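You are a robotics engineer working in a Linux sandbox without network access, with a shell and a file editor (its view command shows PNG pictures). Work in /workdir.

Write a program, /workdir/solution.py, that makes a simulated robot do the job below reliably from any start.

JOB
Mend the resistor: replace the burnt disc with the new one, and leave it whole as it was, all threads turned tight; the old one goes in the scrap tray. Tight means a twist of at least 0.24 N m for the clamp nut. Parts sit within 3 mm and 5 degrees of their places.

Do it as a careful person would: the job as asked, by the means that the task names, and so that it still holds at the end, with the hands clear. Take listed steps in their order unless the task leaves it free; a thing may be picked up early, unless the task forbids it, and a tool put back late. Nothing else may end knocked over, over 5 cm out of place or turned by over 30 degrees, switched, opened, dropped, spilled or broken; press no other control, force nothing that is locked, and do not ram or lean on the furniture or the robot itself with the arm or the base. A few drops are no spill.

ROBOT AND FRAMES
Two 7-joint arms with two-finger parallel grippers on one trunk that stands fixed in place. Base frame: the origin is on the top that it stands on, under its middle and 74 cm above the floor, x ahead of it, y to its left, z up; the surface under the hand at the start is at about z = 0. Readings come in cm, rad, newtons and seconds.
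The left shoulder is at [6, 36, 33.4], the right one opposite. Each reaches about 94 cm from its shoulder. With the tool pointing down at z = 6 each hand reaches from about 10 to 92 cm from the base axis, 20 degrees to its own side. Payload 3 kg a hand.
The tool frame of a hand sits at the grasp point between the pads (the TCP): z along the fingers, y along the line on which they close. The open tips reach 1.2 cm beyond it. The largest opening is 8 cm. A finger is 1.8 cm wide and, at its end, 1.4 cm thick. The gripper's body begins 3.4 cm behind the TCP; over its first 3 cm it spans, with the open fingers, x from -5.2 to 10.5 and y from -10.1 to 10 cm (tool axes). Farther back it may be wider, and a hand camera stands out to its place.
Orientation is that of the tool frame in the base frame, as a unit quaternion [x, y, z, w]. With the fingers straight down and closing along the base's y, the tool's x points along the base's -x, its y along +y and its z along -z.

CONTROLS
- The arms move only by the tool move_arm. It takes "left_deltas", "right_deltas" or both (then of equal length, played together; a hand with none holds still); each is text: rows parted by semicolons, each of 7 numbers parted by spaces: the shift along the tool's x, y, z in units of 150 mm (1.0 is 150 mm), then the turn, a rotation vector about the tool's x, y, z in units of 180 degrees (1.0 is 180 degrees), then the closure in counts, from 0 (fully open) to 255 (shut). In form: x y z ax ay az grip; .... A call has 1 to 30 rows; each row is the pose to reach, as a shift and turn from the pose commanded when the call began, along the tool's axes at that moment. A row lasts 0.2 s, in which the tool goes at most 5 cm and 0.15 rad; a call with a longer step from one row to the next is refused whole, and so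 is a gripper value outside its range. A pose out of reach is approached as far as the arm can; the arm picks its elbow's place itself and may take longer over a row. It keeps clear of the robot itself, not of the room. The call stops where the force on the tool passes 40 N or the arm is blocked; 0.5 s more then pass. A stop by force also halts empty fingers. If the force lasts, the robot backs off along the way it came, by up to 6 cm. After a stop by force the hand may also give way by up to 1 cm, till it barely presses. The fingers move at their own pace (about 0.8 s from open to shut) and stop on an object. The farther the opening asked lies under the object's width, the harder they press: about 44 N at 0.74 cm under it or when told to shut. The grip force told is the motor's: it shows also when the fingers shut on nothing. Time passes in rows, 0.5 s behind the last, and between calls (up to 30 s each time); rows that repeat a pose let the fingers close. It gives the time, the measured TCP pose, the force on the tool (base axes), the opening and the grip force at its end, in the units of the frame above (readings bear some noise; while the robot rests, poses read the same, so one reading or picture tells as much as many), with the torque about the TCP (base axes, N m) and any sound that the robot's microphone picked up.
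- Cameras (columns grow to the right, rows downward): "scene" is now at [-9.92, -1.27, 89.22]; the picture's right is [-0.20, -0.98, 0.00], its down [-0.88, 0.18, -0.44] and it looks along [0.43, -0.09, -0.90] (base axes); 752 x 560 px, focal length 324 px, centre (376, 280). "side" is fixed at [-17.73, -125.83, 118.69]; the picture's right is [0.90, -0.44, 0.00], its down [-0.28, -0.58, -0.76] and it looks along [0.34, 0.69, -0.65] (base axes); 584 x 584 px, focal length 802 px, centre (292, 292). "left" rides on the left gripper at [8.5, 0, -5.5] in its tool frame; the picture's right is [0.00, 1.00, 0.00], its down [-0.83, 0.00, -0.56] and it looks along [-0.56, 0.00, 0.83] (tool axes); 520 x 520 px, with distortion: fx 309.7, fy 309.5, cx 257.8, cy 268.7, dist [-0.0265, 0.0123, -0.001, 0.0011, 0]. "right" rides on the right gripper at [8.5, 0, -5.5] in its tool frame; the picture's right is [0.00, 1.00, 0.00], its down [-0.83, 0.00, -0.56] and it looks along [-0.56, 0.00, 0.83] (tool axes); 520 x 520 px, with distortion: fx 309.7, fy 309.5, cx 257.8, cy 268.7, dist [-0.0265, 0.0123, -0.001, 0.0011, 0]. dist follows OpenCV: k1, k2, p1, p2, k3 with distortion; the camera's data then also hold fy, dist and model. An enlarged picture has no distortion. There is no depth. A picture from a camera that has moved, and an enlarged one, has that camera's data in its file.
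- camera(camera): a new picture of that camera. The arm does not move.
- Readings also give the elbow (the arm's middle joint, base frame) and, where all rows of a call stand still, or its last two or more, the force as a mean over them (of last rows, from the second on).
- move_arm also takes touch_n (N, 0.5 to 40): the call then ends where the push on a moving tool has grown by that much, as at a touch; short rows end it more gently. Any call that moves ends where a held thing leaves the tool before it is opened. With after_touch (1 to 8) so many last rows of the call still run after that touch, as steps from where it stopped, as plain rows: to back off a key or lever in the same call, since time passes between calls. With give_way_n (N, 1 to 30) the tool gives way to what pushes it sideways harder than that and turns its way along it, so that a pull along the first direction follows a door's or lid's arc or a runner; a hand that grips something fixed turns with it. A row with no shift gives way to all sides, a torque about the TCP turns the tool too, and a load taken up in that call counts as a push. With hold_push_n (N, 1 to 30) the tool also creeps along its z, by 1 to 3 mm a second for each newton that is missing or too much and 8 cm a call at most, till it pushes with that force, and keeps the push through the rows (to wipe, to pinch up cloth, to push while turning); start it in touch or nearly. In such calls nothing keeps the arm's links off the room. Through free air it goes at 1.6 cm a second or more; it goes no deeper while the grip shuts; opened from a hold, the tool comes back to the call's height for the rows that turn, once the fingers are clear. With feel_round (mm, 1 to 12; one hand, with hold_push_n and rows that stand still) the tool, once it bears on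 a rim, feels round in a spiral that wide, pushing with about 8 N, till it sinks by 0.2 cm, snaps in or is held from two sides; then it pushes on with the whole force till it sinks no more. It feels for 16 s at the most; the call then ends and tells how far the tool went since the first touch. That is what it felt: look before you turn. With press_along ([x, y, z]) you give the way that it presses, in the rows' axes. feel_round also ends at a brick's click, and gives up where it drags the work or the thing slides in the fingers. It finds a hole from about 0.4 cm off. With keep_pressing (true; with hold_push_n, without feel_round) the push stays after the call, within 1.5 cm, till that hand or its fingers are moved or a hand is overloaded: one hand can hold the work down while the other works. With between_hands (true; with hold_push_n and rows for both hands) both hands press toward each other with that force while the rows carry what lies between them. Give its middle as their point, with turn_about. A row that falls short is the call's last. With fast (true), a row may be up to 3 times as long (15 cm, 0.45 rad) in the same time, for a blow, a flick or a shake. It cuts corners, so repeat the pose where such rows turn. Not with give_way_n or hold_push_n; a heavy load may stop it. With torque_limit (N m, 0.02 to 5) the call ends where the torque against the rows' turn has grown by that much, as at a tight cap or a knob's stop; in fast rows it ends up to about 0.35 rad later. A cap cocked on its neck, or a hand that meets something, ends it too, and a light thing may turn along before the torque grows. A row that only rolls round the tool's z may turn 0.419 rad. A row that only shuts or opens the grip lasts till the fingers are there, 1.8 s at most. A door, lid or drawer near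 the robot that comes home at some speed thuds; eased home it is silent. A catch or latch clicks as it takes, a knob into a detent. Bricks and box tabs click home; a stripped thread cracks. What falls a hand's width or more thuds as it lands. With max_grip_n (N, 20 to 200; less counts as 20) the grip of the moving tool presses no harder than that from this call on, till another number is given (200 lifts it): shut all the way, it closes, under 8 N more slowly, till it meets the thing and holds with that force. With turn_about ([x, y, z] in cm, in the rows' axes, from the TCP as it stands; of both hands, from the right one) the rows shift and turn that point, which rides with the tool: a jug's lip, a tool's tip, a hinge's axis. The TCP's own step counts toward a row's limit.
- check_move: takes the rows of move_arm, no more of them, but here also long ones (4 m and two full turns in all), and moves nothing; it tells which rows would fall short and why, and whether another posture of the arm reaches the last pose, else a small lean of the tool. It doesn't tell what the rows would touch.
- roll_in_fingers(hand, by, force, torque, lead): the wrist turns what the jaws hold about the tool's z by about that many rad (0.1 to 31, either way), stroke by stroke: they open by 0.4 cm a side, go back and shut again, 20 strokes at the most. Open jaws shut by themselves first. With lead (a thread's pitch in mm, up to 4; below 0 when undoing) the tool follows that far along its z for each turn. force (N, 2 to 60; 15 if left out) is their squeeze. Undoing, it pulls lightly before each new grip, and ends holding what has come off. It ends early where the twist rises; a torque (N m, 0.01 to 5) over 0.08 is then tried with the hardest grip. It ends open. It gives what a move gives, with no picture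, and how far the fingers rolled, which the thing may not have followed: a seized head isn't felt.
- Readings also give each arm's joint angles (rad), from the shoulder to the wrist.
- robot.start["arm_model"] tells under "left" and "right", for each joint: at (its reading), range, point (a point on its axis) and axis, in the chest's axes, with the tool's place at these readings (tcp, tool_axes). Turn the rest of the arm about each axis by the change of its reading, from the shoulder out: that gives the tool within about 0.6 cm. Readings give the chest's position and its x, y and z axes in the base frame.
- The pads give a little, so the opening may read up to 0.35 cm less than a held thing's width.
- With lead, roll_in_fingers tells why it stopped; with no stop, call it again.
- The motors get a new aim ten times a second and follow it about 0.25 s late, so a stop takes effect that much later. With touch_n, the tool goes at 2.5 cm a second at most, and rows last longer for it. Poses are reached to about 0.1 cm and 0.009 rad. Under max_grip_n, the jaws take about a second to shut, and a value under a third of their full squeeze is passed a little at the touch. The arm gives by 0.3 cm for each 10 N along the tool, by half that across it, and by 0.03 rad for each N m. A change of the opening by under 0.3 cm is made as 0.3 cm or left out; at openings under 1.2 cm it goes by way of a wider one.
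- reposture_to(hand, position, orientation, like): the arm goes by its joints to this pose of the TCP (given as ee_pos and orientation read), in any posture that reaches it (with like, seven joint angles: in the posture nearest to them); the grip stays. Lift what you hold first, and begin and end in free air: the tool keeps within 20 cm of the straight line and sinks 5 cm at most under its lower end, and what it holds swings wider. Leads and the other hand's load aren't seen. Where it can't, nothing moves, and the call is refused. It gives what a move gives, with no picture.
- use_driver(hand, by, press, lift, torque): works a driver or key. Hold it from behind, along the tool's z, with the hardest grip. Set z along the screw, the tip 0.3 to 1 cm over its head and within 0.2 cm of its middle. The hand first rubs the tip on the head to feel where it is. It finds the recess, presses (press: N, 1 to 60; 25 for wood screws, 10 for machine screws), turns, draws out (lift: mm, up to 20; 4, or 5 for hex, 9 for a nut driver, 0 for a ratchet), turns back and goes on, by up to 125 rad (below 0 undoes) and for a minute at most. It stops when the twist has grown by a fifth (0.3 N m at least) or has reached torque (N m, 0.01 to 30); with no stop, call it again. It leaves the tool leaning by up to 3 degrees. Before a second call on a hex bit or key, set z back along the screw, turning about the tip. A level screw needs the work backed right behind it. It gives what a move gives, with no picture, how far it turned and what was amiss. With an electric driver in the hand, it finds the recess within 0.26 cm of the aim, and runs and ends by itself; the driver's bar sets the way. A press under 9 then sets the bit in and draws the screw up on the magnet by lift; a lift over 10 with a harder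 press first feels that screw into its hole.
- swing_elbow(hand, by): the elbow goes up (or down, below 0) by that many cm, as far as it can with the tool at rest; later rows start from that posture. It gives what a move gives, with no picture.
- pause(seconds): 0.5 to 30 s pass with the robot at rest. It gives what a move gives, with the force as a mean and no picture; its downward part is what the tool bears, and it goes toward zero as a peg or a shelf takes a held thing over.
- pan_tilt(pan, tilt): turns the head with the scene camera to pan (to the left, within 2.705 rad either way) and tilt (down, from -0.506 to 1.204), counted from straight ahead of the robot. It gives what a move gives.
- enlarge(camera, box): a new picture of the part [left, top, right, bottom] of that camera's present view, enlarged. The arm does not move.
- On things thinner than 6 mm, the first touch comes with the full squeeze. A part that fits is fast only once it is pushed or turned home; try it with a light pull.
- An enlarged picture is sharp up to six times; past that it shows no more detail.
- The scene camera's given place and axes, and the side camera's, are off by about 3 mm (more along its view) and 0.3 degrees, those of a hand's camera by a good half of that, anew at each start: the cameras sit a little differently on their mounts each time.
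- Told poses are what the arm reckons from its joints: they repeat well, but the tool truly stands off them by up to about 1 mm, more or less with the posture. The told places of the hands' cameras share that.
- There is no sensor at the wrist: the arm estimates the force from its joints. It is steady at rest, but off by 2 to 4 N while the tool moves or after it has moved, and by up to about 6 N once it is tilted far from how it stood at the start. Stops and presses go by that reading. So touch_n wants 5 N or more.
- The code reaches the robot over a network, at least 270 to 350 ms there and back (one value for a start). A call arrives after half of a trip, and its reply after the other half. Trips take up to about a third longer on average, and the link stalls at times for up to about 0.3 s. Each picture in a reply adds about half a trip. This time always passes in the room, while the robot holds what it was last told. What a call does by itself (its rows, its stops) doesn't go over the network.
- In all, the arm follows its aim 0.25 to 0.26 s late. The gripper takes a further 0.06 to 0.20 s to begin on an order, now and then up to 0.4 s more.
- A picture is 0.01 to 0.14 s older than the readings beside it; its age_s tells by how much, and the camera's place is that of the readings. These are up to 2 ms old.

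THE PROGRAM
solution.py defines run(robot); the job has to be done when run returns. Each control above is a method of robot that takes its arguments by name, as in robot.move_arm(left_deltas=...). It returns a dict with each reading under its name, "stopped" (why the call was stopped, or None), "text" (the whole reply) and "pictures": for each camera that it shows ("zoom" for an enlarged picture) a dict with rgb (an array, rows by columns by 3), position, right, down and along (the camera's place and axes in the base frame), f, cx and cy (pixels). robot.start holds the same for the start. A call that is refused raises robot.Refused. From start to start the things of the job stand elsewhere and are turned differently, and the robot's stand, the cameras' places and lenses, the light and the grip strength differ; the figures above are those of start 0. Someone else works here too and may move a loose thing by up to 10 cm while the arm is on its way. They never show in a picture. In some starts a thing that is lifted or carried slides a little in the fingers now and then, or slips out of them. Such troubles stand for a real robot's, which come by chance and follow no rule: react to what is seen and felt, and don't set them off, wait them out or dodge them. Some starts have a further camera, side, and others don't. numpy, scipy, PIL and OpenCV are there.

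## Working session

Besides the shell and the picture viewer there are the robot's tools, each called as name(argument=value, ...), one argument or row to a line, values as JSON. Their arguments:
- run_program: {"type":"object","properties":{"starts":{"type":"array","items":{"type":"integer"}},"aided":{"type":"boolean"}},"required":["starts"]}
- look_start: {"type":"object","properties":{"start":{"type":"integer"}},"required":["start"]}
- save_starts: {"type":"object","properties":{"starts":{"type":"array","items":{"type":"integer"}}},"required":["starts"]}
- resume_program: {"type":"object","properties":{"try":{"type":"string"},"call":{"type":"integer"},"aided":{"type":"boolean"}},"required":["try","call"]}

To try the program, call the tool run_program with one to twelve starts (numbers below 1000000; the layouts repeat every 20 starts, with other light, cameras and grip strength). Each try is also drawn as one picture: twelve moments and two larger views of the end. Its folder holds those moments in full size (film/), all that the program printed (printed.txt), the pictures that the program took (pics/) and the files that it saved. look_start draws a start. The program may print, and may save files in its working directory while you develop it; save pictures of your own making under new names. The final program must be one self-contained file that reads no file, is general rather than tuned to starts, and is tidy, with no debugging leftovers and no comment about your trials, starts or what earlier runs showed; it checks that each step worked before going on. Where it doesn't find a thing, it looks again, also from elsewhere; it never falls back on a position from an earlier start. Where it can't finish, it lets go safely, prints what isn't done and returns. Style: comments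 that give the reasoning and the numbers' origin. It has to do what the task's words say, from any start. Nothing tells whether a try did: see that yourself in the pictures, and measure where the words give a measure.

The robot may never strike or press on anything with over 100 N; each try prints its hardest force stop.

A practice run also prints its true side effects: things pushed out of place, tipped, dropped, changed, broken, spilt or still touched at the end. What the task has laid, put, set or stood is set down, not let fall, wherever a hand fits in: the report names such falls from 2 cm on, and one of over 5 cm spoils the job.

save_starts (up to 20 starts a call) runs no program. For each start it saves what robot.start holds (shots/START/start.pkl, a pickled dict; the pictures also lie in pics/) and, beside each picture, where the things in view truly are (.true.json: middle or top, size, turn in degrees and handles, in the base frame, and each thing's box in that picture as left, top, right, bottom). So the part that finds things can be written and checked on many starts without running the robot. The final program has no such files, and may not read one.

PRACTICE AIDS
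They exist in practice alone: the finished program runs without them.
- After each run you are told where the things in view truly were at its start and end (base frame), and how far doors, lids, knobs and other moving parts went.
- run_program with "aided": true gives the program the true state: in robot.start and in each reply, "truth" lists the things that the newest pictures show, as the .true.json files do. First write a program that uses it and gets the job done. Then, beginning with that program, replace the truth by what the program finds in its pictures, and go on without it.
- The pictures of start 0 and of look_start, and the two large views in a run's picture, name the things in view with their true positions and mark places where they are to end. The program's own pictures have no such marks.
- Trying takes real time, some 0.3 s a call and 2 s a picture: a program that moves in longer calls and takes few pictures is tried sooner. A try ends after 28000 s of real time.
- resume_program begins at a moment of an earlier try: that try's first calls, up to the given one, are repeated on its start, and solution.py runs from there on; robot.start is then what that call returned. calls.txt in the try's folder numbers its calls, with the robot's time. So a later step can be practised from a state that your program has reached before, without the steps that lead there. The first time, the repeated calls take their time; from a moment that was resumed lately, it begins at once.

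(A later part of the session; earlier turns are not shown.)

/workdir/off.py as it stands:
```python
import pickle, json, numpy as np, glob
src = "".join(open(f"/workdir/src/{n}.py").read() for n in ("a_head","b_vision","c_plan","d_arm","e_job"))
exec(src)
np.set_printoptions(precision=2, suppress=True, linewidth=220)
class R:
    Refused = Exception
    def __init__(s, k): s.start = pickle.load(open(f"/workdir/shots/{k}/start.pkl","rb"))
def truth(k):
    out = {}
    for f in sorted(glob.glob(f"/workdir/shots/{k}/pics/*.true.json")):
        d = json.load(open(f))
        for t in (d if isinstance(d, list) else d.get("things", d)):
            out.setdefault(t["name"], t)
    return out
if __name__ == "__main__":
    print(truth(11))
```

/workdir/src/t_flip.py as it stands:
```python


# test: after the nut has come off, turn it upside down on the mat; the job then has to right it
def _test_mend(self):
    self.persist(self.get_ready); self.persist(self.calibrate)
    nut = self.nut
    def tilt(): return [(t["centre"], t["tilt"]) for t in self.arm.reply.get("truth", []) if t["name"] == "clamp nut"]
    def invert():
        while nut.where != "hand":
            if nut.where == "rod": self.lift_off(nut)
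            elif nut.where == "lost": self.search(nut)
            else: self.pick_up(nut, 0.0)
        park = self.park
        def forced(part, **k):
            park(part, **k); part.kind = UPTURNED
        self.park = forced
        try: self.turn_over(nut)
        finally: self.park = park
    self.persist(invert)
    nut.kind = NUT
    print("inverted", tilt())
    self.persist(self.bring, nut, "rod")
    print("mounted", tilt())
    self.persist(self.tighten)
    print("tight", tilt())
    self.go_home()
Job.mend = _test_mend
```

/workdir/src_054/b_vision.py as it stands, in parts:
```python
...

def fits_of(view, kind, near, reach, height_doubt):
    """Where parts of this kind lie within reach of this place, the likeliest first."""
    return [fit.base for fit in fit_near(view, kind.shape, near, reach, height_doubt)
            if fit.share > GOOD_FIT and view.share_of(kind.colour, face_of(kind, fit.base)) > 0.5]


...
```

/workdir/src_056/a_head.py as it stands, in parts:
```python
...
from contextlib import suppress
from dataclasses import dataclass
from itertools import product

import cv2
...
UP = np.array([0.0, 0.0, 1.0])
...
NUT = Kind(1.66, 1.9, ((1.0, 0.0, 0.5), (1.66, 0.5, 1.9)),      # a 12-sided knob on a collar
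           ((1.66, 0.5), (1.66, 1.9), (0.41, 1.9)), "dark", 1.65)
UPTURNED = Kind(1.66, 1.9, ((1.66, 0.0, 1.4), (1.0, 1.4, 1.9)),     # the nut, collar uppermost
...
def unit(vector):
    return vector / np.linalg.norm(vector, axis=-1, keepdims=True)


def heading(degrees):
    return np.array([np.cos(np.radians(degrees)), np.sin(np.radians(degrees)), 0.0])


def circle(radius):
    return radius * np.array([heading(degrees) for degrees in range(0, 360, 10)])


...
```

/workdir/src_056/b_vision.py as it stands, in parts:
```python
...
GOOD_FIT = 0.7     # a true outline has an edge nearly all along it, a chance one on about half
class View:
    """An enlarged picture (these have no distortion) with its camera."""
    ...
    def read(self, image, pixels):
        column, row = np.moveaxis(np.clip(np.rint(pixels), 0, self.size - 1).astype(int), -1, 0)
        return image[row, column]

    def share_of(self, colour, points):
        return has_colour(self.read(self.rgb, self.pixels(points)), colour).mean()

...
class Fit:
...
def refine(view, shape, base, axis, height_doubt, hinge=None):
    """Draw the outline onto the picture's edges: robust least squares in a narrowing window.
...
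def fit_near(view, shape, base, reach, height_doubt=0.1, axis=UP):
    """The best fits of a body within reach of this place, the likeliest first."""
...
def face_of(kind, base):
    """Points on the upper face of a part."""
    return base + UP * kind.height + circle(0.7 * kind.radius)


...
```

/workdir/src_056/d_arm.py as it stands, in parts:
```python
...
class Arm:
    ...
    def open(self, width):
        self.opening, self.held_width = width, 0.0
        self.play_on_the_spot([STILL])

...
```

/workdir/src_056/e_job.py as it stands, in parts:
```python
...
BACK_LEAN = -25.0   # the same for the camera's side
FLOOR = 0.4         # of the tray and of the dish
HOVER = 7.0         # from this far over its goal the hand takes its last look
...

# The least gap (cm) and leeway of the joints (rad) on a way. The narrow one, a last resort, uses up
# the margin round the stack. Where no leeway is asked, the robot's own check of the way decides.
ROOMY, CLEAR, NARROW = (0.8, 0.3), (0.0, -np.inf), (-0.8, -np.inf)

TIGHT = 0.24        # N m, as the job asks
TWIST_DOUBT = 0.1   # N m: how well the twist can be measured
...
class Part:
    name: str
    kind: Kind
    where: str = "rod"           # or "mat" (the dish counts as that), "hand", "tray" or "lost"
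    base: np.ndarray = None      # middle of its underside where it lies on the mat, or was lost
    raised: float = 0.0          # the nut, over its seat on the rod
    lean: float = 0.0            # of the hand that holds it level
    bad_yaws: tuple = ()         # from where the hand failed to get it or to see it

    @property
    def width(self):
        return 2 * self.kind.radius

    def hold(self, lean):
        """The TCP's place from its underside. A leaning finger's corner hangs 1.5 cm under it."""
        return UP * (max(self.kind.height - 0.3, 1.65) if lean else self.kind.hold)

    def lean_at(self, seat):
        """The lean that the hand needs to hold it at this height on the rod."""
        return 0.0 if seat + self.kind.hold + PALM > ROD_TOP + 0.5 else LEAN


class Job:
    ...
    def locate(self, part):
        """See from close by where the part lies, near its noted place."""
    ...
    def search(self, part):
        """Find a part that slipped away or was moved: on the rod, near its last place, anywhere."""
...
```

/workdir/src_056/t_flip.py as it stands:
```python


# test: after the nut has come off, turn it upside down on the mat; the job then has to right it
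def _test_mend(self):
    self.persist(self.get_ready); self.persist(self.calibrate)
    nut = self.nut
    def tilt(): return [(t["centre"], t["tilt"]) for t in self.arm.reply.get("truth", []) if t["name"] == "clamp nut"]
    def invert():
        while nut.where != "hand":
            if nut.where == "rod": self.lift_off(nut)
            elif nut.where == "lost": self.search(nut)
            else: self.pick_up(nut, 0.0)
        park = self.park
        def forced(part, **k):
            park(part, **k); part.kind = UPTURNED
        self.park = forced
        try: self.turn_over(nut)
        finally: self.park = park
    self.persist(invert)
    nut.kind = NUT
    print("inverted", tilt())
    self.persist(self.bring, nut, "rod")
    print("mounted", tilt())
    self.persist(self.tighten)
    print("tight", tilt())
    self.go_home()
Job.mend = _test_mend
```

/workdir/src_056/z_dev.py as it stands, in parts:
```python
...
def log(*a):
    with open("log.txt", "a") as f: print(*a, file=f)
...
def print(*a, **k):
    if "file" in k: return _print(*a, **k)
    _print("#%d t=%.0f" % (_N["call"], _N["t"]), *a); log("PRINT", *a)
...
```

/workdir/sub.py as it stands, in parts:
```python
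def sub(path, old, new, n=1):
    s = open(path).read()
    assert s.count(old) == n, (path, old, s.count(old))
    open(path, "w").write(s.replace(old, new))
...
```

```bash
cd /workdir && rm -rf src && cp -r src_054 src && cp src_056/t_flip.py src_056/t_side.py src/ && cat sub.py && cat > t_att3.py <<'EOF'
from off import *
import re, time, sys
from multiprocessing import Pool
SH=(NUT.drums,((1.0,0.0),(0.41,0.0),(1.66,0.5),(1.66,1.9),(0.41,1.9)))
SH2=(NUT.drums,((1.0,0.0),(1.66,0.5),(1.66,1.9),(0.41,1.9)))
def side_fits(view,near,reach,sh):
    out=[]
    for a in range(0,360,20):
        axis=heading(a)
        f=fit_near(view,sh,near+1.62*UP-1.2*axis,reach,0.1,axis)[0]
        out.append(refine(view,sh,f.base,axis,0.1,hinge=UP))
    return sorted(out,key=lambda f:-f.share)
def hd(f): return round(np.degrees(np.arctan2(f.axis[1],f.axis[0])))
def job(a):
    d,n=a
    try: P=pickle.load(open(d+"p%03d.pkl"%n,"rb"))
    except Exception: return
    t=[t for t in (P["truth"] or []) if t["name"]=="clamp nut"]
    if not t: return
    near=np.array([*t[0]["centre"][:2],0.4 if t[0]["centre"][2]>1.2 and t[0]["tilt"]<10 else 0.])+[.4,-.3,0]
    v=View(P["pic"])
    a0=fit_near(v,NUT.shape,near,2.4,0.3)[0]; a1=fit_near(v,SH,near,2.4,0.3)[0]
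    f=side_fits(v,near,2.4,SH)[0]
    mid=f.base+1.2*f.axis
    return (round(t[0]["tilt"]),round(f.share-a0.share,2),d[5:-1],n,round(a0.share,2),round(a1.share,2),round(a0.base[2]-near[2],2),round(f.share,2),hd(f),round(mid[2]-near[2],2),round(v.share_of("dark",mid+circle(0.6)),2),round(v.share_of("mat",mid+circle(0.6)),2))
if __name__=="__main__":
    J=[]
    for f in sorted(glob.glob("runs/*/log.txt")):
        L=open(f).read().split("\n"); d=f[:-7]
        for i,l in enumerate(L):
            if l.startswith("locate(clamp nut)"):
                m=re.match(r"  #(\d+) enlarge",L[i+1])
                if m: J.append((d,int(m.group(1))))
    with Pool(2) as p: res=[r for r in p.imap(job,J) if r]
    res=[tuple(float(x) if isinstance(x,np.floating) else x for x in r) for r in res]
    up=sorted([r for r in res if r[0]<10],key=lambda r:-r[1]); print(len(up))
    for r in up[:14]: print(r)
    print("upright share pct",np.percentile([r[4] for r in up],[0,2,10,50]),"changed by rings",sum(abs(r[4]-r[5])>0.015 for r in up), "z",np.percentile([r[6] for r in up],[0,2,50,98,100]))
    for r in sorted(r for r in res if r[0]>=10): print(r)
EOF
OMP_NUM_THREADS=1 timeout 570 python3 t_att3.py
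```

```text
def sub(path, old, new, n=1):
    s = open(path).read()
    assert s.count(old) == n, (path, old, s.count(old))
    open(path, "w").write(s.replace(old, new))
A, E, C, H, V = "src/d_arm.py", "src/e_job.py", "src/c_plan.py", "src/a_head.py", "src/b_vision.py"
212
(0, 0.0, '031_start30', 199, 0.0, 0.0, 0.0, 0.0, 0, 1.62, 0.0, 1.0)
(0, 0.0, '031_start35', 210, 0.0, 0.0, 0.0, 0.0, 0, 1.62, 0.0, 1.0)
(0, -0.16, '031_start21', 60, 0.98, 0.98, 0.0, 0.82, -59, 1.62, 0.97, 0.03)
(0, -0.16, '031_start21', 198, 0.97, 0.97, -0.01, 0.81, 18, 1.63, 0.97, 0.03)
(0, -0.18, '031_start27', 200, 0.96, 0.96, 0.0, 0.78, -80, 1.63, 0.92, 0.08)
(0, -0.19, '030_start23', 207, 0.96, 0.96, 0.24, 0.77, -102, 1.61, 0.97, 0.03)
(0, -0.19, '031_start27', 60, 0.97, 0.97, -0.01, 0.78, 161, 1.62, 0.97, 0.03)
(0, -0.19, '037_start39', 68, 0.99, 0.99, -0.04, 0.8, 21, 1.62, 0.97, 0.03)
(0, -0.19, '055_start3', 82, 0.95, 0.95, -0.06, 0.76, -140, 1.61, 0.94, 0.06)
(0, -0.2, '018_start2', 55, 0.95, 0.95, -0.18, 0.75, 99, 1.62, 0.92, 0.08)
(0, -0.2, '034_start39', 61, 0.95, 0.95, -0.08, 0.74, 62, 1.63, 0.94, 0.06)
(0, -0.2, '042_start62', 225, 0.97, 0.97, 0.31, 0.77, 59, 1.62, 0.94, 0.06)
(0, -0.21, '020_start2', 62, 0.95, 0.95, -0.07, 0.74, 163, 1.63, 0.94, 0.06)
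(0, -0.21, '024_start15', 59, 0.98, 0.98, -0.01, 0.77, 139, 1.62, 0.97, 0.03)
upright share pct [0.   0.93 0.94 0.96] changed by rings 0 z [-0.55 -0.42 -0.05  0.37  0.39]
(180, -0.56, '056_start19', 109, 0.87, 0.87, -0.36, 0.3, -140, 1.62, 0.92, 0.08)
(180, -0.51, '055_start9', 126, 0.9, 0.9, -0.67, 0.39, -80, 1.62, 0.81, 0.19)
(180, -0.5, '056_start6', 110, 0.9, 0.9, -0.39, 0.39, -81, 1.62, 0.92, 0.08)
(180, -0.44, '056_start9', 146, 0.89, 0.89, -0.64, 0.45, 17, 1.62, 0.81, 0.19)
(180, -0.39, '056_start19', 127, 0.83, 0.83, -0.6, 0.44, -123, 1.62, 1.0, 0.0)
(180, -0.37, '056_start19', 139, 0.81, 0.81, -0.58, 0.44, -122, 1.62, 1.0, 0.0)
(180, -0.37, '056_start19', 169, 0.79, 0.79, -0.58, 0.42, -121, 1.62, 1.0, 0.0)
(180, -0.35, '056_start19', 112, 0.82, 0.82, -0.6, 0.47, -122, 1.62, 1.0, 0.0)
(180, -0.35, '056_start19', 189, 0.81, 0.81, -0.62, 0.46, -121, 1.62, 0.97, 0.03)
(180, -0.35, '056_start19', 234, 0.8, 0.8, -0.64, 0.45, -154, 1.62, 0.94, 0.06)
(180, -0.34, '056_start19', 142, 0.81, 0.81, -0.6, 0.47, 161, 1.61, 0.89, 0.11)
(180, -0.34, '056_start19', 177, 0.81, 0.81, -0.57, 0.47, -83, 1.62, 0.97, 0.03)
(180, -0.31, '056_start19', 124, 0.78, 0.78, -0.59, 0.47, -123, 1.62, 1.0, 0.0)
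(180, -0.31, '056_start19', 219, 0.79, 0.79, -0.64, 0.48, 27, 1.62, 0.97, 0.03)
(180, -0.29, '056_start19', 154, 0.79, 0.79, -0.62, 0.5, 161, 1.62, 0.94, 0.06)
(180, -0.29, '056_start19', 157, 0.78, 0.78, -0.61, 0.49, 98, 1.61, 0.97, 0.03)
(180, -0.28, '056_start19', 222, 0.8, 0.8, -0.61, 0.51, 25, 1.62, 0.92, 0.08)
(180, -0.27, '056_start19', 192, 0.78, 0.78, -0.63, 0.52, 27, 1.63, 1.0, 0.0)
(180, -0.21, '055_start3', 120, 0.86, 0.86, -0.62, 0.65, -98, 1.62, 0.92, 0.08)
(180, -0.2, '055_start3', 138, 0.89, 0.89, -0.52, 0.69, 41, 1.62, 0.94, 0.06)
(180, -0.11, '055_start9', 129, 0.54, 0.54, -0.51, 0.43, -161, 1.61, 1.0, 0.0)
(180, -0.09, '056_start9', 167, 0.55, 0.55, -0.52, 0.46, -141, 1.62, 0.97, 0.03)
(180, -0.05, '056_start9', 149, 0.52, 0.52, -0.48, 0.47, -21, 1.62, 0.94, 0.06)
(180, -0.03, '056_start1', 120, 0.59, 0.59, 0.23, 0.56, 161, 1.62, 0.89, 0.11)
(180, -0.03, '056_start1', 135, 0.58, 0.58, 0.56, 0.55, -161, 1.63, 0.92, 0.08)
(180, -0.02, '056_start1', 123, 0.52, 0.52, 0.53, 0.5, 161, 1.63, 0.92, 0.08)
(180, 0.0, '056_start6', 126, 0.0, 0.0, 0.0, 0.0, 0, 1.62, 0.0, 1.0)
(180, 0.01, '056_start6', 113, 0.49, 0.49, 0.34, 0.5, -120, 1.62, 0.97, 0.03)
(180, 0.02, '054_start63', 290, 0.7, 0.7, -0.46, 0.72, -178, 1.62, 1.0, 0.0)
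(180, 0.04, '055_start3', 123, 0.65, 0.65, -0.43, 0.69, 38, 1.62, 0.97, 0.03)
(180, 0.1, '056_start6', 140, 0.49, 0.49, 0.51, 0.59, -61, 1.62, 1.0, 0.0)
```

```bash
cd /workdir && cat > t_att4.py <<'EOF'
from off import *
import re, time, sys, ast
from multiprocessing import Pool
VAR={"all":((1.0,0.0),(0.41,0.0),(1.66,0.5),(1.66,1.9),(0.41,1.9)),
     "nocollar":((0.41,0.0),(1.66,0.5),(1.66,1.9),(0.41,1.9)),
     "nobore":((1.0,0.0),(1.66,0.5),(1.66,1.9),(0.41,1.9))}
def view_of(d,n):
    P=pickle.load(open(d+"p%03d.pkl"%n,"rb")); p=P["pic"]
    e=np.array(ast.literal_eval(re.search(r"camera error (\[.*\])",open(d+"log.txt").read()).group(1)))
    dn,al=np.array(p["down"]),np.array(p["along"]); c,s=np.cos(np.radians(34)),np.sin(np.radians(34))
    axes=np.stack([-c*dn-s*al,np.array(p["right"]),-s*dn+c*al],1)
    return View(p,-axes@e),P
def data():
    J=[]
    for f in sorted(glob.glob("runs/*/log.txt")):
        L=open(f).read().split("\n"); d=f[:-7]
        for i,l in enumerate(L):
            if l.startswith("locate(clamp nut)"):
                m=re.match(r"  #(\d+) enlarge",L[i+1])
                if not m: continue
                n=int(m.group(1))
                try: P=pickle.load(open(d+"p%03d.pkl"%n,"rb"))
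                except Exception: continue
                t=[t for t in (P["truth"] or []) if t["name"]=="clamp nut"]
                if t: J.append((d,n,round(t[0]["tilt"]),[*t[0]["centre"][:2],0.4 if t[0]["centre"][2]>1.2 and t[0]["tilt"]<10 else 0.]))
            if l.startswith("SIDEPIC"): J.append((d,int(l.split()[1]),90,[54.3,-41.6,0]))
    return J
def job(a):
    d,n,tilt,near=a; v,P=view_of(d,n); near=np.array(near)+[.4,-.3,0]
    elev=np.degrees(np.arcsin(unit(v.eye-near)[2]))
    s="%3d %-12s %3d el%2d"%(tilt,d[5:-1],n,elev)
    f=fit_near(v,NUT.shape,near,2.4,0.3)[0]; s+=" up %.2f z%5.2f"%(f.share,f.base[2]-near[2])
    for name,r in VAR.items():
        sh=(NUT.drums,r); out=[]
        f=fit_near(v,sh,near+1.9*UP,2.4,0.1,-UP)[0]
        for a in range(0,360,20):
            axis=heading(a)
            g=fit_near(v,sh,near+1.62*UP-1.2*axis,2.4,0.1,axis)[0]
            out.append(refine(v,sh,g.base,axis,0.1,hinge=UP))
        out.sort(key=lambda f:-f.share); g=out[0]; o=[h for h in out if h.axis@g.axis<0.8][0]
        s+=" | dn %.2f sd %.2f h%4d (%.2f)"%(f.share,g.share,round(np.degrees(np.arctan2(g.axis[1],g.axis[0]))),o.share)
    return s
if __name__=="__main__":
    J=data(); J=sorted([j for j in J if j[2]>10],key=lambda j:j[2])+[j for j in J if j[2]<=10][-14:]
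    with Pool(2) as p:
        for s in p.imap(job,J): print(s)
EOF
OMP_NUM_THREADS=1 timeout 570 python3 t_att4.py
```

```text
 90 057_start38  126 el86 up 0.53 z 0.57 | dn 0.46 sd 0.90 h 136 (0.71) | dn 0.44 sd 0.98 h 136 (0.79) | dn 0.50 sd 0.90 h 136 (0.80)
 90 057_start38  128 el57 up 0.65 z-0.54 | dn 0.44 sd 0.82 h 136 (0.80) | dn 0.47 sd 0.96 h -44 (0.82) | dn 0.51 sd 0.82 h 136 (0.75)
 90 057_start38  130 el43 up 0.68 z 0.25 | dn 0.73 sd 0.91 h 137 (0.87) | dn 0.71 sd 0.93 h -43 (0.91) | dn 0.75 sd 0.91 h 137 (0.86)
 90 057_start38  132 el77 up 0.51 z 0.04 | dn 0.51 sd 0.79 h 136 (0.64) | dn 0.46 sd 0.99 h -44 (0.85) | dn 0.57 sd 0.98 h -44 (0.79)
 90 057_start38  134 el57 up 0.69 z 0.30 | dn 0.54 sd 0.88 h -44 (0.86) | dn 0.57 sd 0.98 h -44 (0.86) | dn 0.59 sd 0.86 h 136 (0.81)
 90 057_start38  136 el57 up 0.53 z-0.01 | dn 0.47 sd 0.91 h -44 (0.65) | dn 0.48 sd 0.96 h -44 (0.79) | dn 0.52 sd 0.88 h -44 (0.65)
 90 057_start38  138 el57 up 0.49 z-0.48 | dn 0.35 sd 1.00 h -44 (0.61) | dn 0.41 sd 1.00 h -44 (0.52) | dn 0.35 sd 1.00 h -44 (0.61)
 90 057_start38  140 el43 up 0.45 z-0.01 | dn 0.37 sd 0.98 h -43 (0.62) | dn 0.43 sd 0.98 h -43 (0.66) | dn 0.41 sd 0.98 h -43 (0.62)
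 90 057_start38  142 el57 up 0.51 z-0.00 | dn 0.44 sd 0.89 h -44 (0.55) | dn 0.37 sd 0.85 h 136 (0.61) | dn 0.42 sd 0.89 h -44 (0.79)
 90 057_start38  144 el78 up 0.49 z 0.00 | dn 0.41 sd 0.88 h -44 (0.68) | dn 0.41 sd 0.91 h -44 (0.55) | dn 0.38 sd 0.88 h -44 (0.73)
 90 057_start38  146 el59 up 0.54 z-0.02 | dn 0.45 sd 0.96 h -44 (0.78) | dn 0.57 sd 0.97 h -44 (0.86) | dn 0.51 sd 0.96 h -44 (0.84)
 90 057_start38  148 el60 up 0.59 z 0.03 | dn 0.50 sd 0.97 h -44 (0.86) | dn 0.52 sd 0.97 h -44 (0.89) | dn 0.55 sd 0.97 h -44 (0.88)
 90 057_start38  150 el46 up 0.65 z-0.45 | dn 0.57 sd 0.97 h -43 (0.81) | dn 0.57 sd 0.97 h -43 (0.87) | dn 0.61 sd 0.97 h -43 (0.87)
 90 057_start38  152 el60 up 0.59 z-0.27 | dn 0.48 sd 0.90 h -43 (0.75) | dn 0.57 sd 0.94 h -43 (0.78) | dn 0.53 sd 0.90 h -43 (0.83)
 90 057_start38  154 el60 up 0.46 z-0.55 | dn 0.41 sd 0.91 h -44 (0.55) | dn 0.48 sd 0.99 h -44 (0.85) | dn 0.39 sd 0.91 h -44 (0.77)
 90 057_start8   126 el85 up 0.43 z-0.60 | dn 0.41 sd 0.99 h -45 (0.43) | dn 0.44 sd 0.79 h -44 (0.48) | dn 0.37 sd 1.00 h -45 (0.43)
 90 057_start8   128 el57 up 0.57 z 0.01 | dn 0.46 sd 0.80 h -45 (0.77) | dn 0.46 sd 0.92 h -45 (0.77) | dn 0.52 sd 0.77 h 135 (0.75)
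 90 057_start8   130 el43 up 0.76 z 0.01 | dn 0.68 sd 0.91 h -44 (0.90) | dn 0.74 sd 0.92 h -44 (0.90) | dn 0.73 sd 0.90 h 136 (0.88)
 90 057_start8   132 el77 up 0.45 z-0.59 | dn 0.43 sd 0.96 h -45 (0.58) | dn 0.44 sd 0.98 h -45 (0.59) | dn 0.36 sd 0.94 h -45 (0.58)
 90 057_start8   134 el57 up 0.65 z-0.24 | dn 0.51 sd 0.83 h -45 (0.82) | dn 0.54 sd 0.94 h -45 (0.82) | dn 0.52 sd 0.82 h 135 (0.81)
 90 057_start8   136 el56 up 0.44 z 0.19 | dn 0.40 sd 0.90 h -45 (0.74) | dn 0.45 sd 0.95 h -45 (0.83) | dn 0.47 sd 0.87 h -45 (0.74)
 90 057_start8   138 el57 up 0.43 z-0.01 | dn 0.42 sd 0.97 h -45 (0.58) | dn 0.41 sd 0.99 h -45 (0.50) | dn 0.43 sd 0.97 h -45 (0.58)
 90 057_start8   140 el43 up 0.49 z 0.02 | dn 0.35 sd 0.98 h -45 (0.58) | dn 0.46 sd 0.99 h -45 (0.49) | dn 0.34 sd 0.98 h -45 (0.58)
 90 057_start8   142 el57 up 0.50 z-0.49 | dn 0.44 sd 0.88 h -45 (0.66) | dn 0.43 sd 0.95 h -45 (0.78) | dn 0.39 sd 0.88 h -45 (0.75)
 90 057_start8   144 el78 up 0.43 z 0.31 | dn 0.33 sd 0.92 h -45 (0.64) | dn 0.35 sd 0.93 h -45 (0.76) | dn 0.42 sd 0.92 h -45 (0.74)
 90 057_start8   146 el59 up 0.61 z-0.45 | dn 0.43 sd 0.93 h -45 (0.81) | dn 0.49 sd 0.96 h -45 (0.86) | dn 0.44 sd 0.93 h -45 (0.85)
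 90 057_start8   148 el60 up 0.63 z 0.30 | dn 0.52 sd 0.95 h -46 (0.82) | dn 0.55 sd 0.95 h -46 (0.85) | dn 0.55 sd 0.95 h -46 (0.85)
 90 057_start8   150 el46 up 0.68 z-0.26 | dn 0.63 sd 0.95 h -44 (0.82) | dn 0.58 sd 0.95 h -44 (0.86) | dn 0.63 sd 0.95 h -44 (0.85)
 90 057_start8   152 el60 up 0.58 z-0.03 | dn 0.44 sd 0.93 h -46 (0.75) | dn 0.51 sd 0.95 h -44 (0.80) | dn 0.42 sd 0.93 h -46 (0.82)
 90 057_start8   154 el60 up 0.46 z 0.00 | dn 0.40 sd 0.91 h -45 (0.60) | dn 0.46 sd 0.98 h -45 (0.88) | dn 0.40 sd 0.91 h -45 (0.79)
180 054_start63  290 el57 up 0.72 z-0.28 | dn 0.67 sd 0.76 h-100 (0.73) | dn 0.66 sd 0.76 h-100 (0.71) | dn 0.66 sd 0.73 h 101 (0.70)
180 055_start3   120 el86 up 0.91 z-0.36 | dn 0.85 sd 0.66 h 162 (0.65) | dn 0.92 sd 0.70 h -79 (0.66) | dn 0.84 sd 0.66 h 162 (0.65)
180 055_start3   123 el56 up 0.66 z-0.05 | dn 0.86 sd 0.71 h  16 (0.69) | dn 0.95 sd 0.71 h 160 (0.70) | dn 0.83 sd 0.72 h   1 (0.69)
180 055_start3   138 el59 up 0.64 z 0.02 | dn 0.86 sd 0.69 h  41 (0.69) | dn 0.96 sd 0.69 h  40 (0.67) | dn 0.82 sd 0.69 h   4 (0.66)
180 055_start9   126 el88 up 0.89 z-0.40 | dn 0.70 sd 0.42 h 178 (0.41) | dn 0.93 sd 0.41 h  78 (0.39) | dn 0.61 sd 0.42 h 178 (0.39)
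180 055_start9   129 el59 up 0.55 z-0.20 | dn 0.75 sd 0.54 h -20 (0.50) | dn 0.96 sd 0.54 h -20 (0.48) | dn 0.69 sd 0.54 h -20 (0.50)
180 056_start1   120 el57 up 0.87 z-0.41 | dn 0.78 sd 0.60 h   1 (0.55) | dn 0.93 sd 0.55 h  21 (0.54) | dn 0.74 sd 0.57 h  19 (0.57)
180 056_start1   123 el56 up 0.83 z-0.53 | dn 0.75 sd 0.53 h-157 (0.50) | dn 0.95 sd 0.51 h-157 (0.50) | dn 0.72 sd 0.54 h -16 (0.53)
180 056_start1   135 el57 up 0.89 z-0.39 | dn 0.79 sd 0.59 h   2 (0.58) | dn 0.97 sd 0.59 h  61 (0.56) | dn 0.75 sd 0.59 h  60 (0.58)
180 056_start19  109 el86 up 0.87 z-0.38 | dn 0.67 sd 0.30 h-177 (0.26) | dn 0.92 sd 0.31 h -59 (0.28) | dn 0.56 sd 0.30 h-177 (0.26)
180 056_start19  112 el57 up 0.80 z-0.35 | dn 0.70 sd 0.50 h 158 (0.45) | dn 0.89 sd 0.48 h 119 (0.47) | dn 0.62 sd 0.50 h 158 (0.45)
180 056_start19  124 el56 up 0.78 z-0.40 | dn 0.69 sd 0.45 h  39 (0.45) | dn 0.89 sd 0.46 h 119 (0.44) | dn 0.61 sd 0.47 h -39 (0.45)
180 056_start19  127 el57 up 0.82 z-0.38 | dn 0.70 sd 0.47 h  23 (0.44) | dn 0.90 sd 0.47 h -18 (0.43) | dn 0.63 sd 0.45 h -59 (0.44)
180 056_start19  139 el56 up 0.81 z-0.38 | dn 0.70 sd 0.46 h 100 (0.42) | dn 0.89 sd 0.44 h 100 (0.43) | dn 0.63 sd 0.46 h 100 (0.41)
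180 056_start19  142 el57 up 0.82 z-0.40 | dn 0.71 sd 0.45 h 100 (0.44) | dn 0.91 sd 0.42 h 100 (0.41) | dn 0.64 sd 0.45 h -38 (0.45)
180 056_start19  154 el56 up 0.78 z-0.36 | dn 0.71 sd 0.47 h-157 (0.47) | dn 0.90 sd 0.45 h  23 (0.45) | dn 0.64 sd 0.47 h-157 (0.47)
180 056_start19  157 el57 up 0.80 z-0.39 | dn 0.70 sd 0.46 h  99 (0.45) | dn 0.89 sd 0.43 h 100 (0.42) | dn 0.61 sd 0.46 h  99 (0.44)
180 056_start19  169 el57 up 0.81 z-0.39 | dn 0.72 sd 0.42 h 102 (0.42) | dn 0.93 sd 0.42 h  22 (0.41) | dn 0.63 sd 0.42 h 102 (0.42)
180 056_start19  177 el56 up 0.82 z-0.39 | dn 0.74 sd 0.49 h -83 (0.47) | dn 0.93 sd 0.48 h -81 (0.47) | dn 0.67 sd 0.50 h -21 (0.47)
180 056_start19  189 el56 up 0.82 z-0.39 | dn 0.73 sd 0.45 h 100 (0.44) | dn 0.93 sd 0.44 h  21 (0.43) | dn 0.66 sd 0.45 h 100 (0.44)
180 056_start19  192 el57 up 0.78 z-0.38 | dn 0.72 sd 0.50 h-153 (0.42) | dn 0.92 sd 0.48 h  21 (0.46) | dn 0.65 sd 0.50 h-153 (0.41)
180 056_start19  219 el57 up 0.80 z-0.39 | dn 0.74 sd 0.50 h 160 (0.46) | dn 0.93 sd 0.47 h-121 (0.43) | dn 0.68 sd 0.50 h 160 (0.43)
180 056_start19  222 el56 up 0.82 z-0.39 | dn 0.72 sd 0.47 h 160 (0.46) | dn 0.91 sd 0.46 h 160 (0.44) | dn 0.64 sd 0.47 h 160 (0.45)
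180 056_start19  234 el56 up 0.79 z-0.40 | dn 0.72 sd 0.51 h-154 (0.46) | dn 0.93 sd 0.50 h-154 (0.40) | dn 0.65 sd 0.51 h-154 (0.43)
180 056_start6   110 el86 up 0.87 z-0.39 | dn 0.67 sd 0.39 h  41 (0.37) | dn 0.90 sd 0.36 h 160 (0.31) | dn 0.55 sd 0.37 h -81 (0.35)
180 056_start6   113 el57 up 0.79 z-0.38 | dn 0.72 sd 0.48 h-121 (0.47) | dn 0.91 sd 0.46 h -78 (0.45) | dn 0.65 sd 0.48 h-121 (0.47)
180 056_start6   126 el66 up 0.00 z 0.00 | dn 0.00 sd 0.00 h   0 (0.00) | dn 0.00 sd 0.00 h   0 (0.00) | dn 0.00 sd 0.00 h   0 (0.00)
180 056_start6   140 el57 up 0.80 z-0.40 | dn 0.71 sd 0.51 h -61 (0.51) | dn 0.88 sd 0.55 h -59 (0.50) | dn 0.64 sd 0.51 h 159 (0.47)
180 056_start9   146 el88 up 0.88 z-0.37 | dn 0.67 sd 0.43 h 162 (0.40) | dn 0.92 sd 0.42 h -19 (0.41) | dn 0.55 sd 0.40 h -63 (0.39)
180 056_start9   149 el60 up 0.78 z-0.41 | dn 0.75 sd 0.53 h -40 (0.49) | dn 0.95 sd 0.52 h -40 (0.50) | dn 0.68 sd 0.53 h -40 (0.45)
180 056_start9   167 el60 up 0.77 z-0.54 | dn 0.75 sd 0.54 h -60 (0.48) | dn 0.94 sd 0.50 h-161 (0.47) | dn 0.34 sd 0.54 h -60 (0.45)
  0 056_start1   157 el57 up 0.96 z 0.18 | dn 0.44 sd 0.56 h  19 (0.54) | dn 0.55 sd 0.50 h  18 (0.49) | dn 0.46 sd 0.56 h -18 (0.54)
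  0 056_start10   82 el60 up 0.95 z 0.04 | dn 0.47 sd 0.60 h 114 (0.57) | dn 0.55 sd 0.56 h 118 (0.54) | dn 0.46 sd 0.54 h-159 (0.52)
  0 056_start13   94 el56 up 0.95 z-0.01 | dn 0.49 sd 0.54 h  22 (0.46) | dn 0.61 sd 0.53 h-157 (0.52) | dn 0.43 sd 0.46 h -77 (0.45)
  0 056_start13  159 el85 up 0.94 z-0.02 | dn 0.44 sd 0.36 h-120 (0.34) | dn 0.59 sd 0.38 h-142 (0.38) | dn 0.32 sd 0.36 h-120 (0.33)
  0 056_start13  163 el60 up 0.96 z-0.01 | dn 0.46 sd 0.54 h-142 (0.52) | dn 0.56 sd 0.54 h  38 (0.54) | dn 0.47 sd 0.49 h  38 (0.47)
  0 056_start19   90 el57 up 0.97 z 0.21 | dn 0.44 sd 0.46 h-123 (0.39) | dn 0.57 sd 0.44 h-123 (0.43) | dn 0.39 sd 0.38 h  57 (0.38)
  0 056_start19  253 el85 up 0.94 z 0.00 | dn 0.37 sd 0.28 h 160 (0.26) | dn 0.52 sd 0.26 h 161 (0.22) | dn 0.25 sd 0.28 h 160 (0.26)
  0 056_start19  261 el57 up 0.98 z 0.18 | dn 0.36 sd 0.49 h -83 (0.41) | dn 0.46 sd 0.46 h  96 (0.42) | dn 0.41 sd 0.44 h -18 (0.40)
  0 056_start2    83 el59 up 0.96 z 0.04 | dn 0.66 sd 0.74 h  83 (0.73) | dn 0.80 sd 0.70 h 178 (0.68) | dn 0.70 sd 0.73 h  59 (0.70)
  0 056_start6    91 el58 up 0.93 z 0.22 | dn 0.39 sd 0.48 h -41 (0.43) | dn 0.49 sd 0.42 h -40 (0.38) | dn 0.39 sd 0.41 h -39 (0.40)
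  0 056_start9   107 el59 up 0.95 z 0.02 | dn 0.41 sd 0.53 h -62 (0.46) | dn 0.52 sd 0.50 h 117 (0.49) | dn 0.42 sd 0.46 h 117 (0.42)
  0 056_start9   127 el60 up 0.98 z-0.00 | dn 0.44 sd 0.50 h  49 (0.48) | dn 0.51 sd 0.53 h  49 (0.48) | dn 0.47 sd 0.50 h  49 (0.48)
  0 056_start9   186 el88 up 0.94 z 0.01 | dn 0.37 sd 0.34 h-120 (0.34) | dn 0.50 sd 0.33 h  80 (0.33) | dn 0.26 sd 0.34 h-120 (0.34)
  0 056_start9   189 el60 up 0.96 z 0.03 | dn 0.39 sd 0.49 h  77 (0.48) | dn 0.49 sd 0.46 h  78 (0.44) | dn 0.34 sd 0.49 h 160 (0.41)
```

```bash
cd /workdir && python3 - <<'EOF'
from sub import *
sub(H, "from dataclasses import dataclass\n", "from dataclasses import dataclass\nfrom itertools import product\n")
sub(H, '''           ((1.66, 0.5), (1.66, 1.9), (0.41, 1.9)), "dark", 1.65)''',
       '''           ((0.41, 0.0), (1.66, 0.5), (1.66, 1.9), (0.41, 1.9)), "dark", 1.65)''')
sub(V, '''def fits_of(view, kind, near, reach, height_doubt):
    """Where parts of this kind lie within reach of this place, the likeliest first."""
    return [fit.base for fit in fit_near(view, kind.shape, near, reach, height_doubt)
            if fit.share > GOOD_FIT and view.share_of(kind.colour, face_of(kind, fit.base)) > 0.5]
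''', '''def underside(kind, axis):
    """From the spot that bears a part to its underside. On its side, the nut lies on its knob."""
    if abs(axis[2]) < 0.5:
        radius, low, high = kind.drums[-1]
        return UP * radius - axis * (low + high) / 2
    return UP * kind.height * (axis[2] < 0)


def sightings(view, kind, near, reach, axes=(UP,)):
    """Such parts within reach of this place, likeliest first, based at the spots that bear them."""
    seen = []
    for axis in axes:
        for fit in fit_near(view, kind.shape, near + underside(kind, axis), reach, 0.3, axis):
            if abs(axis[2]) < 0.5 and fit.share > GOOD_FIT / 2:
                fit = refine(view, kind.shape, fit.base, axis, 0.1, hinge=UP)
            spot = fit.base - underside(kind, fit.axis)
            if fit.share > GOOD_FIT and view.share_of(kind.colour, face_of(kind, spot)) > 0.5:
                seen.append(Fit(spot, fit.axis, fit.share))
    return sorted(seen, key=lambda fit: -fit.share)
''')
sub(E, '''FLOOR = 0.4 ''', '''FULL_LEAN = 45.0    # the most on the mat: the ridge stays 5 mm over it
BACK_LEAN = -30.0   # the same the other way, for the camera
FLOOR = 0.4 ''')
sub(E, '''TIGHT = 0.24 ''', '''# The least gap (cm) and leeway of the joints (rad) on a way. The narrow one, a last resort, uses up
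# the margin round the stack. Where no leeway is asked, the robot's own check of the way decides.
ROOMY, CLEAR, NARROW = (0.8, 0.3), (0.0, -np.inf), (-0.8, -np.inf)

TIGHT = 0.24 ''')
sub(E, '''    raised: float = 0.0 ''', '''    axis: np.ndarray = None      # of a nut that has tumbled onto its side or its head
    raised: float = 0.0 ''')
EOF
grep -n "roomy\|fits_of" src/e_job.py
```

```text
240:        bases = fits_of(view, part.kind, near, 2.4, height_doubt=0.3)
255:                for base in fits_of(view, part.kind, near, reach, height_doubt=0.3):
265:        bases = fits_of(self.arm.look(seat, 5.0), kind, seat, 1.0, height_doubt=0.3)
300:    def best_of(self, poses, part, place, roomy=False):
310:        free = (gap > 0.8) & (leeway > 0.3) if roomy else gap > 0
338:        for roomy in (True, False):
340:                pose = self.best_of(self.grips(part, spot, part.lean), part, "mat", roomy)
342:                if pose and (next_lean == part.lean or self.best_of(anew, part, "mat", roomy)):
```

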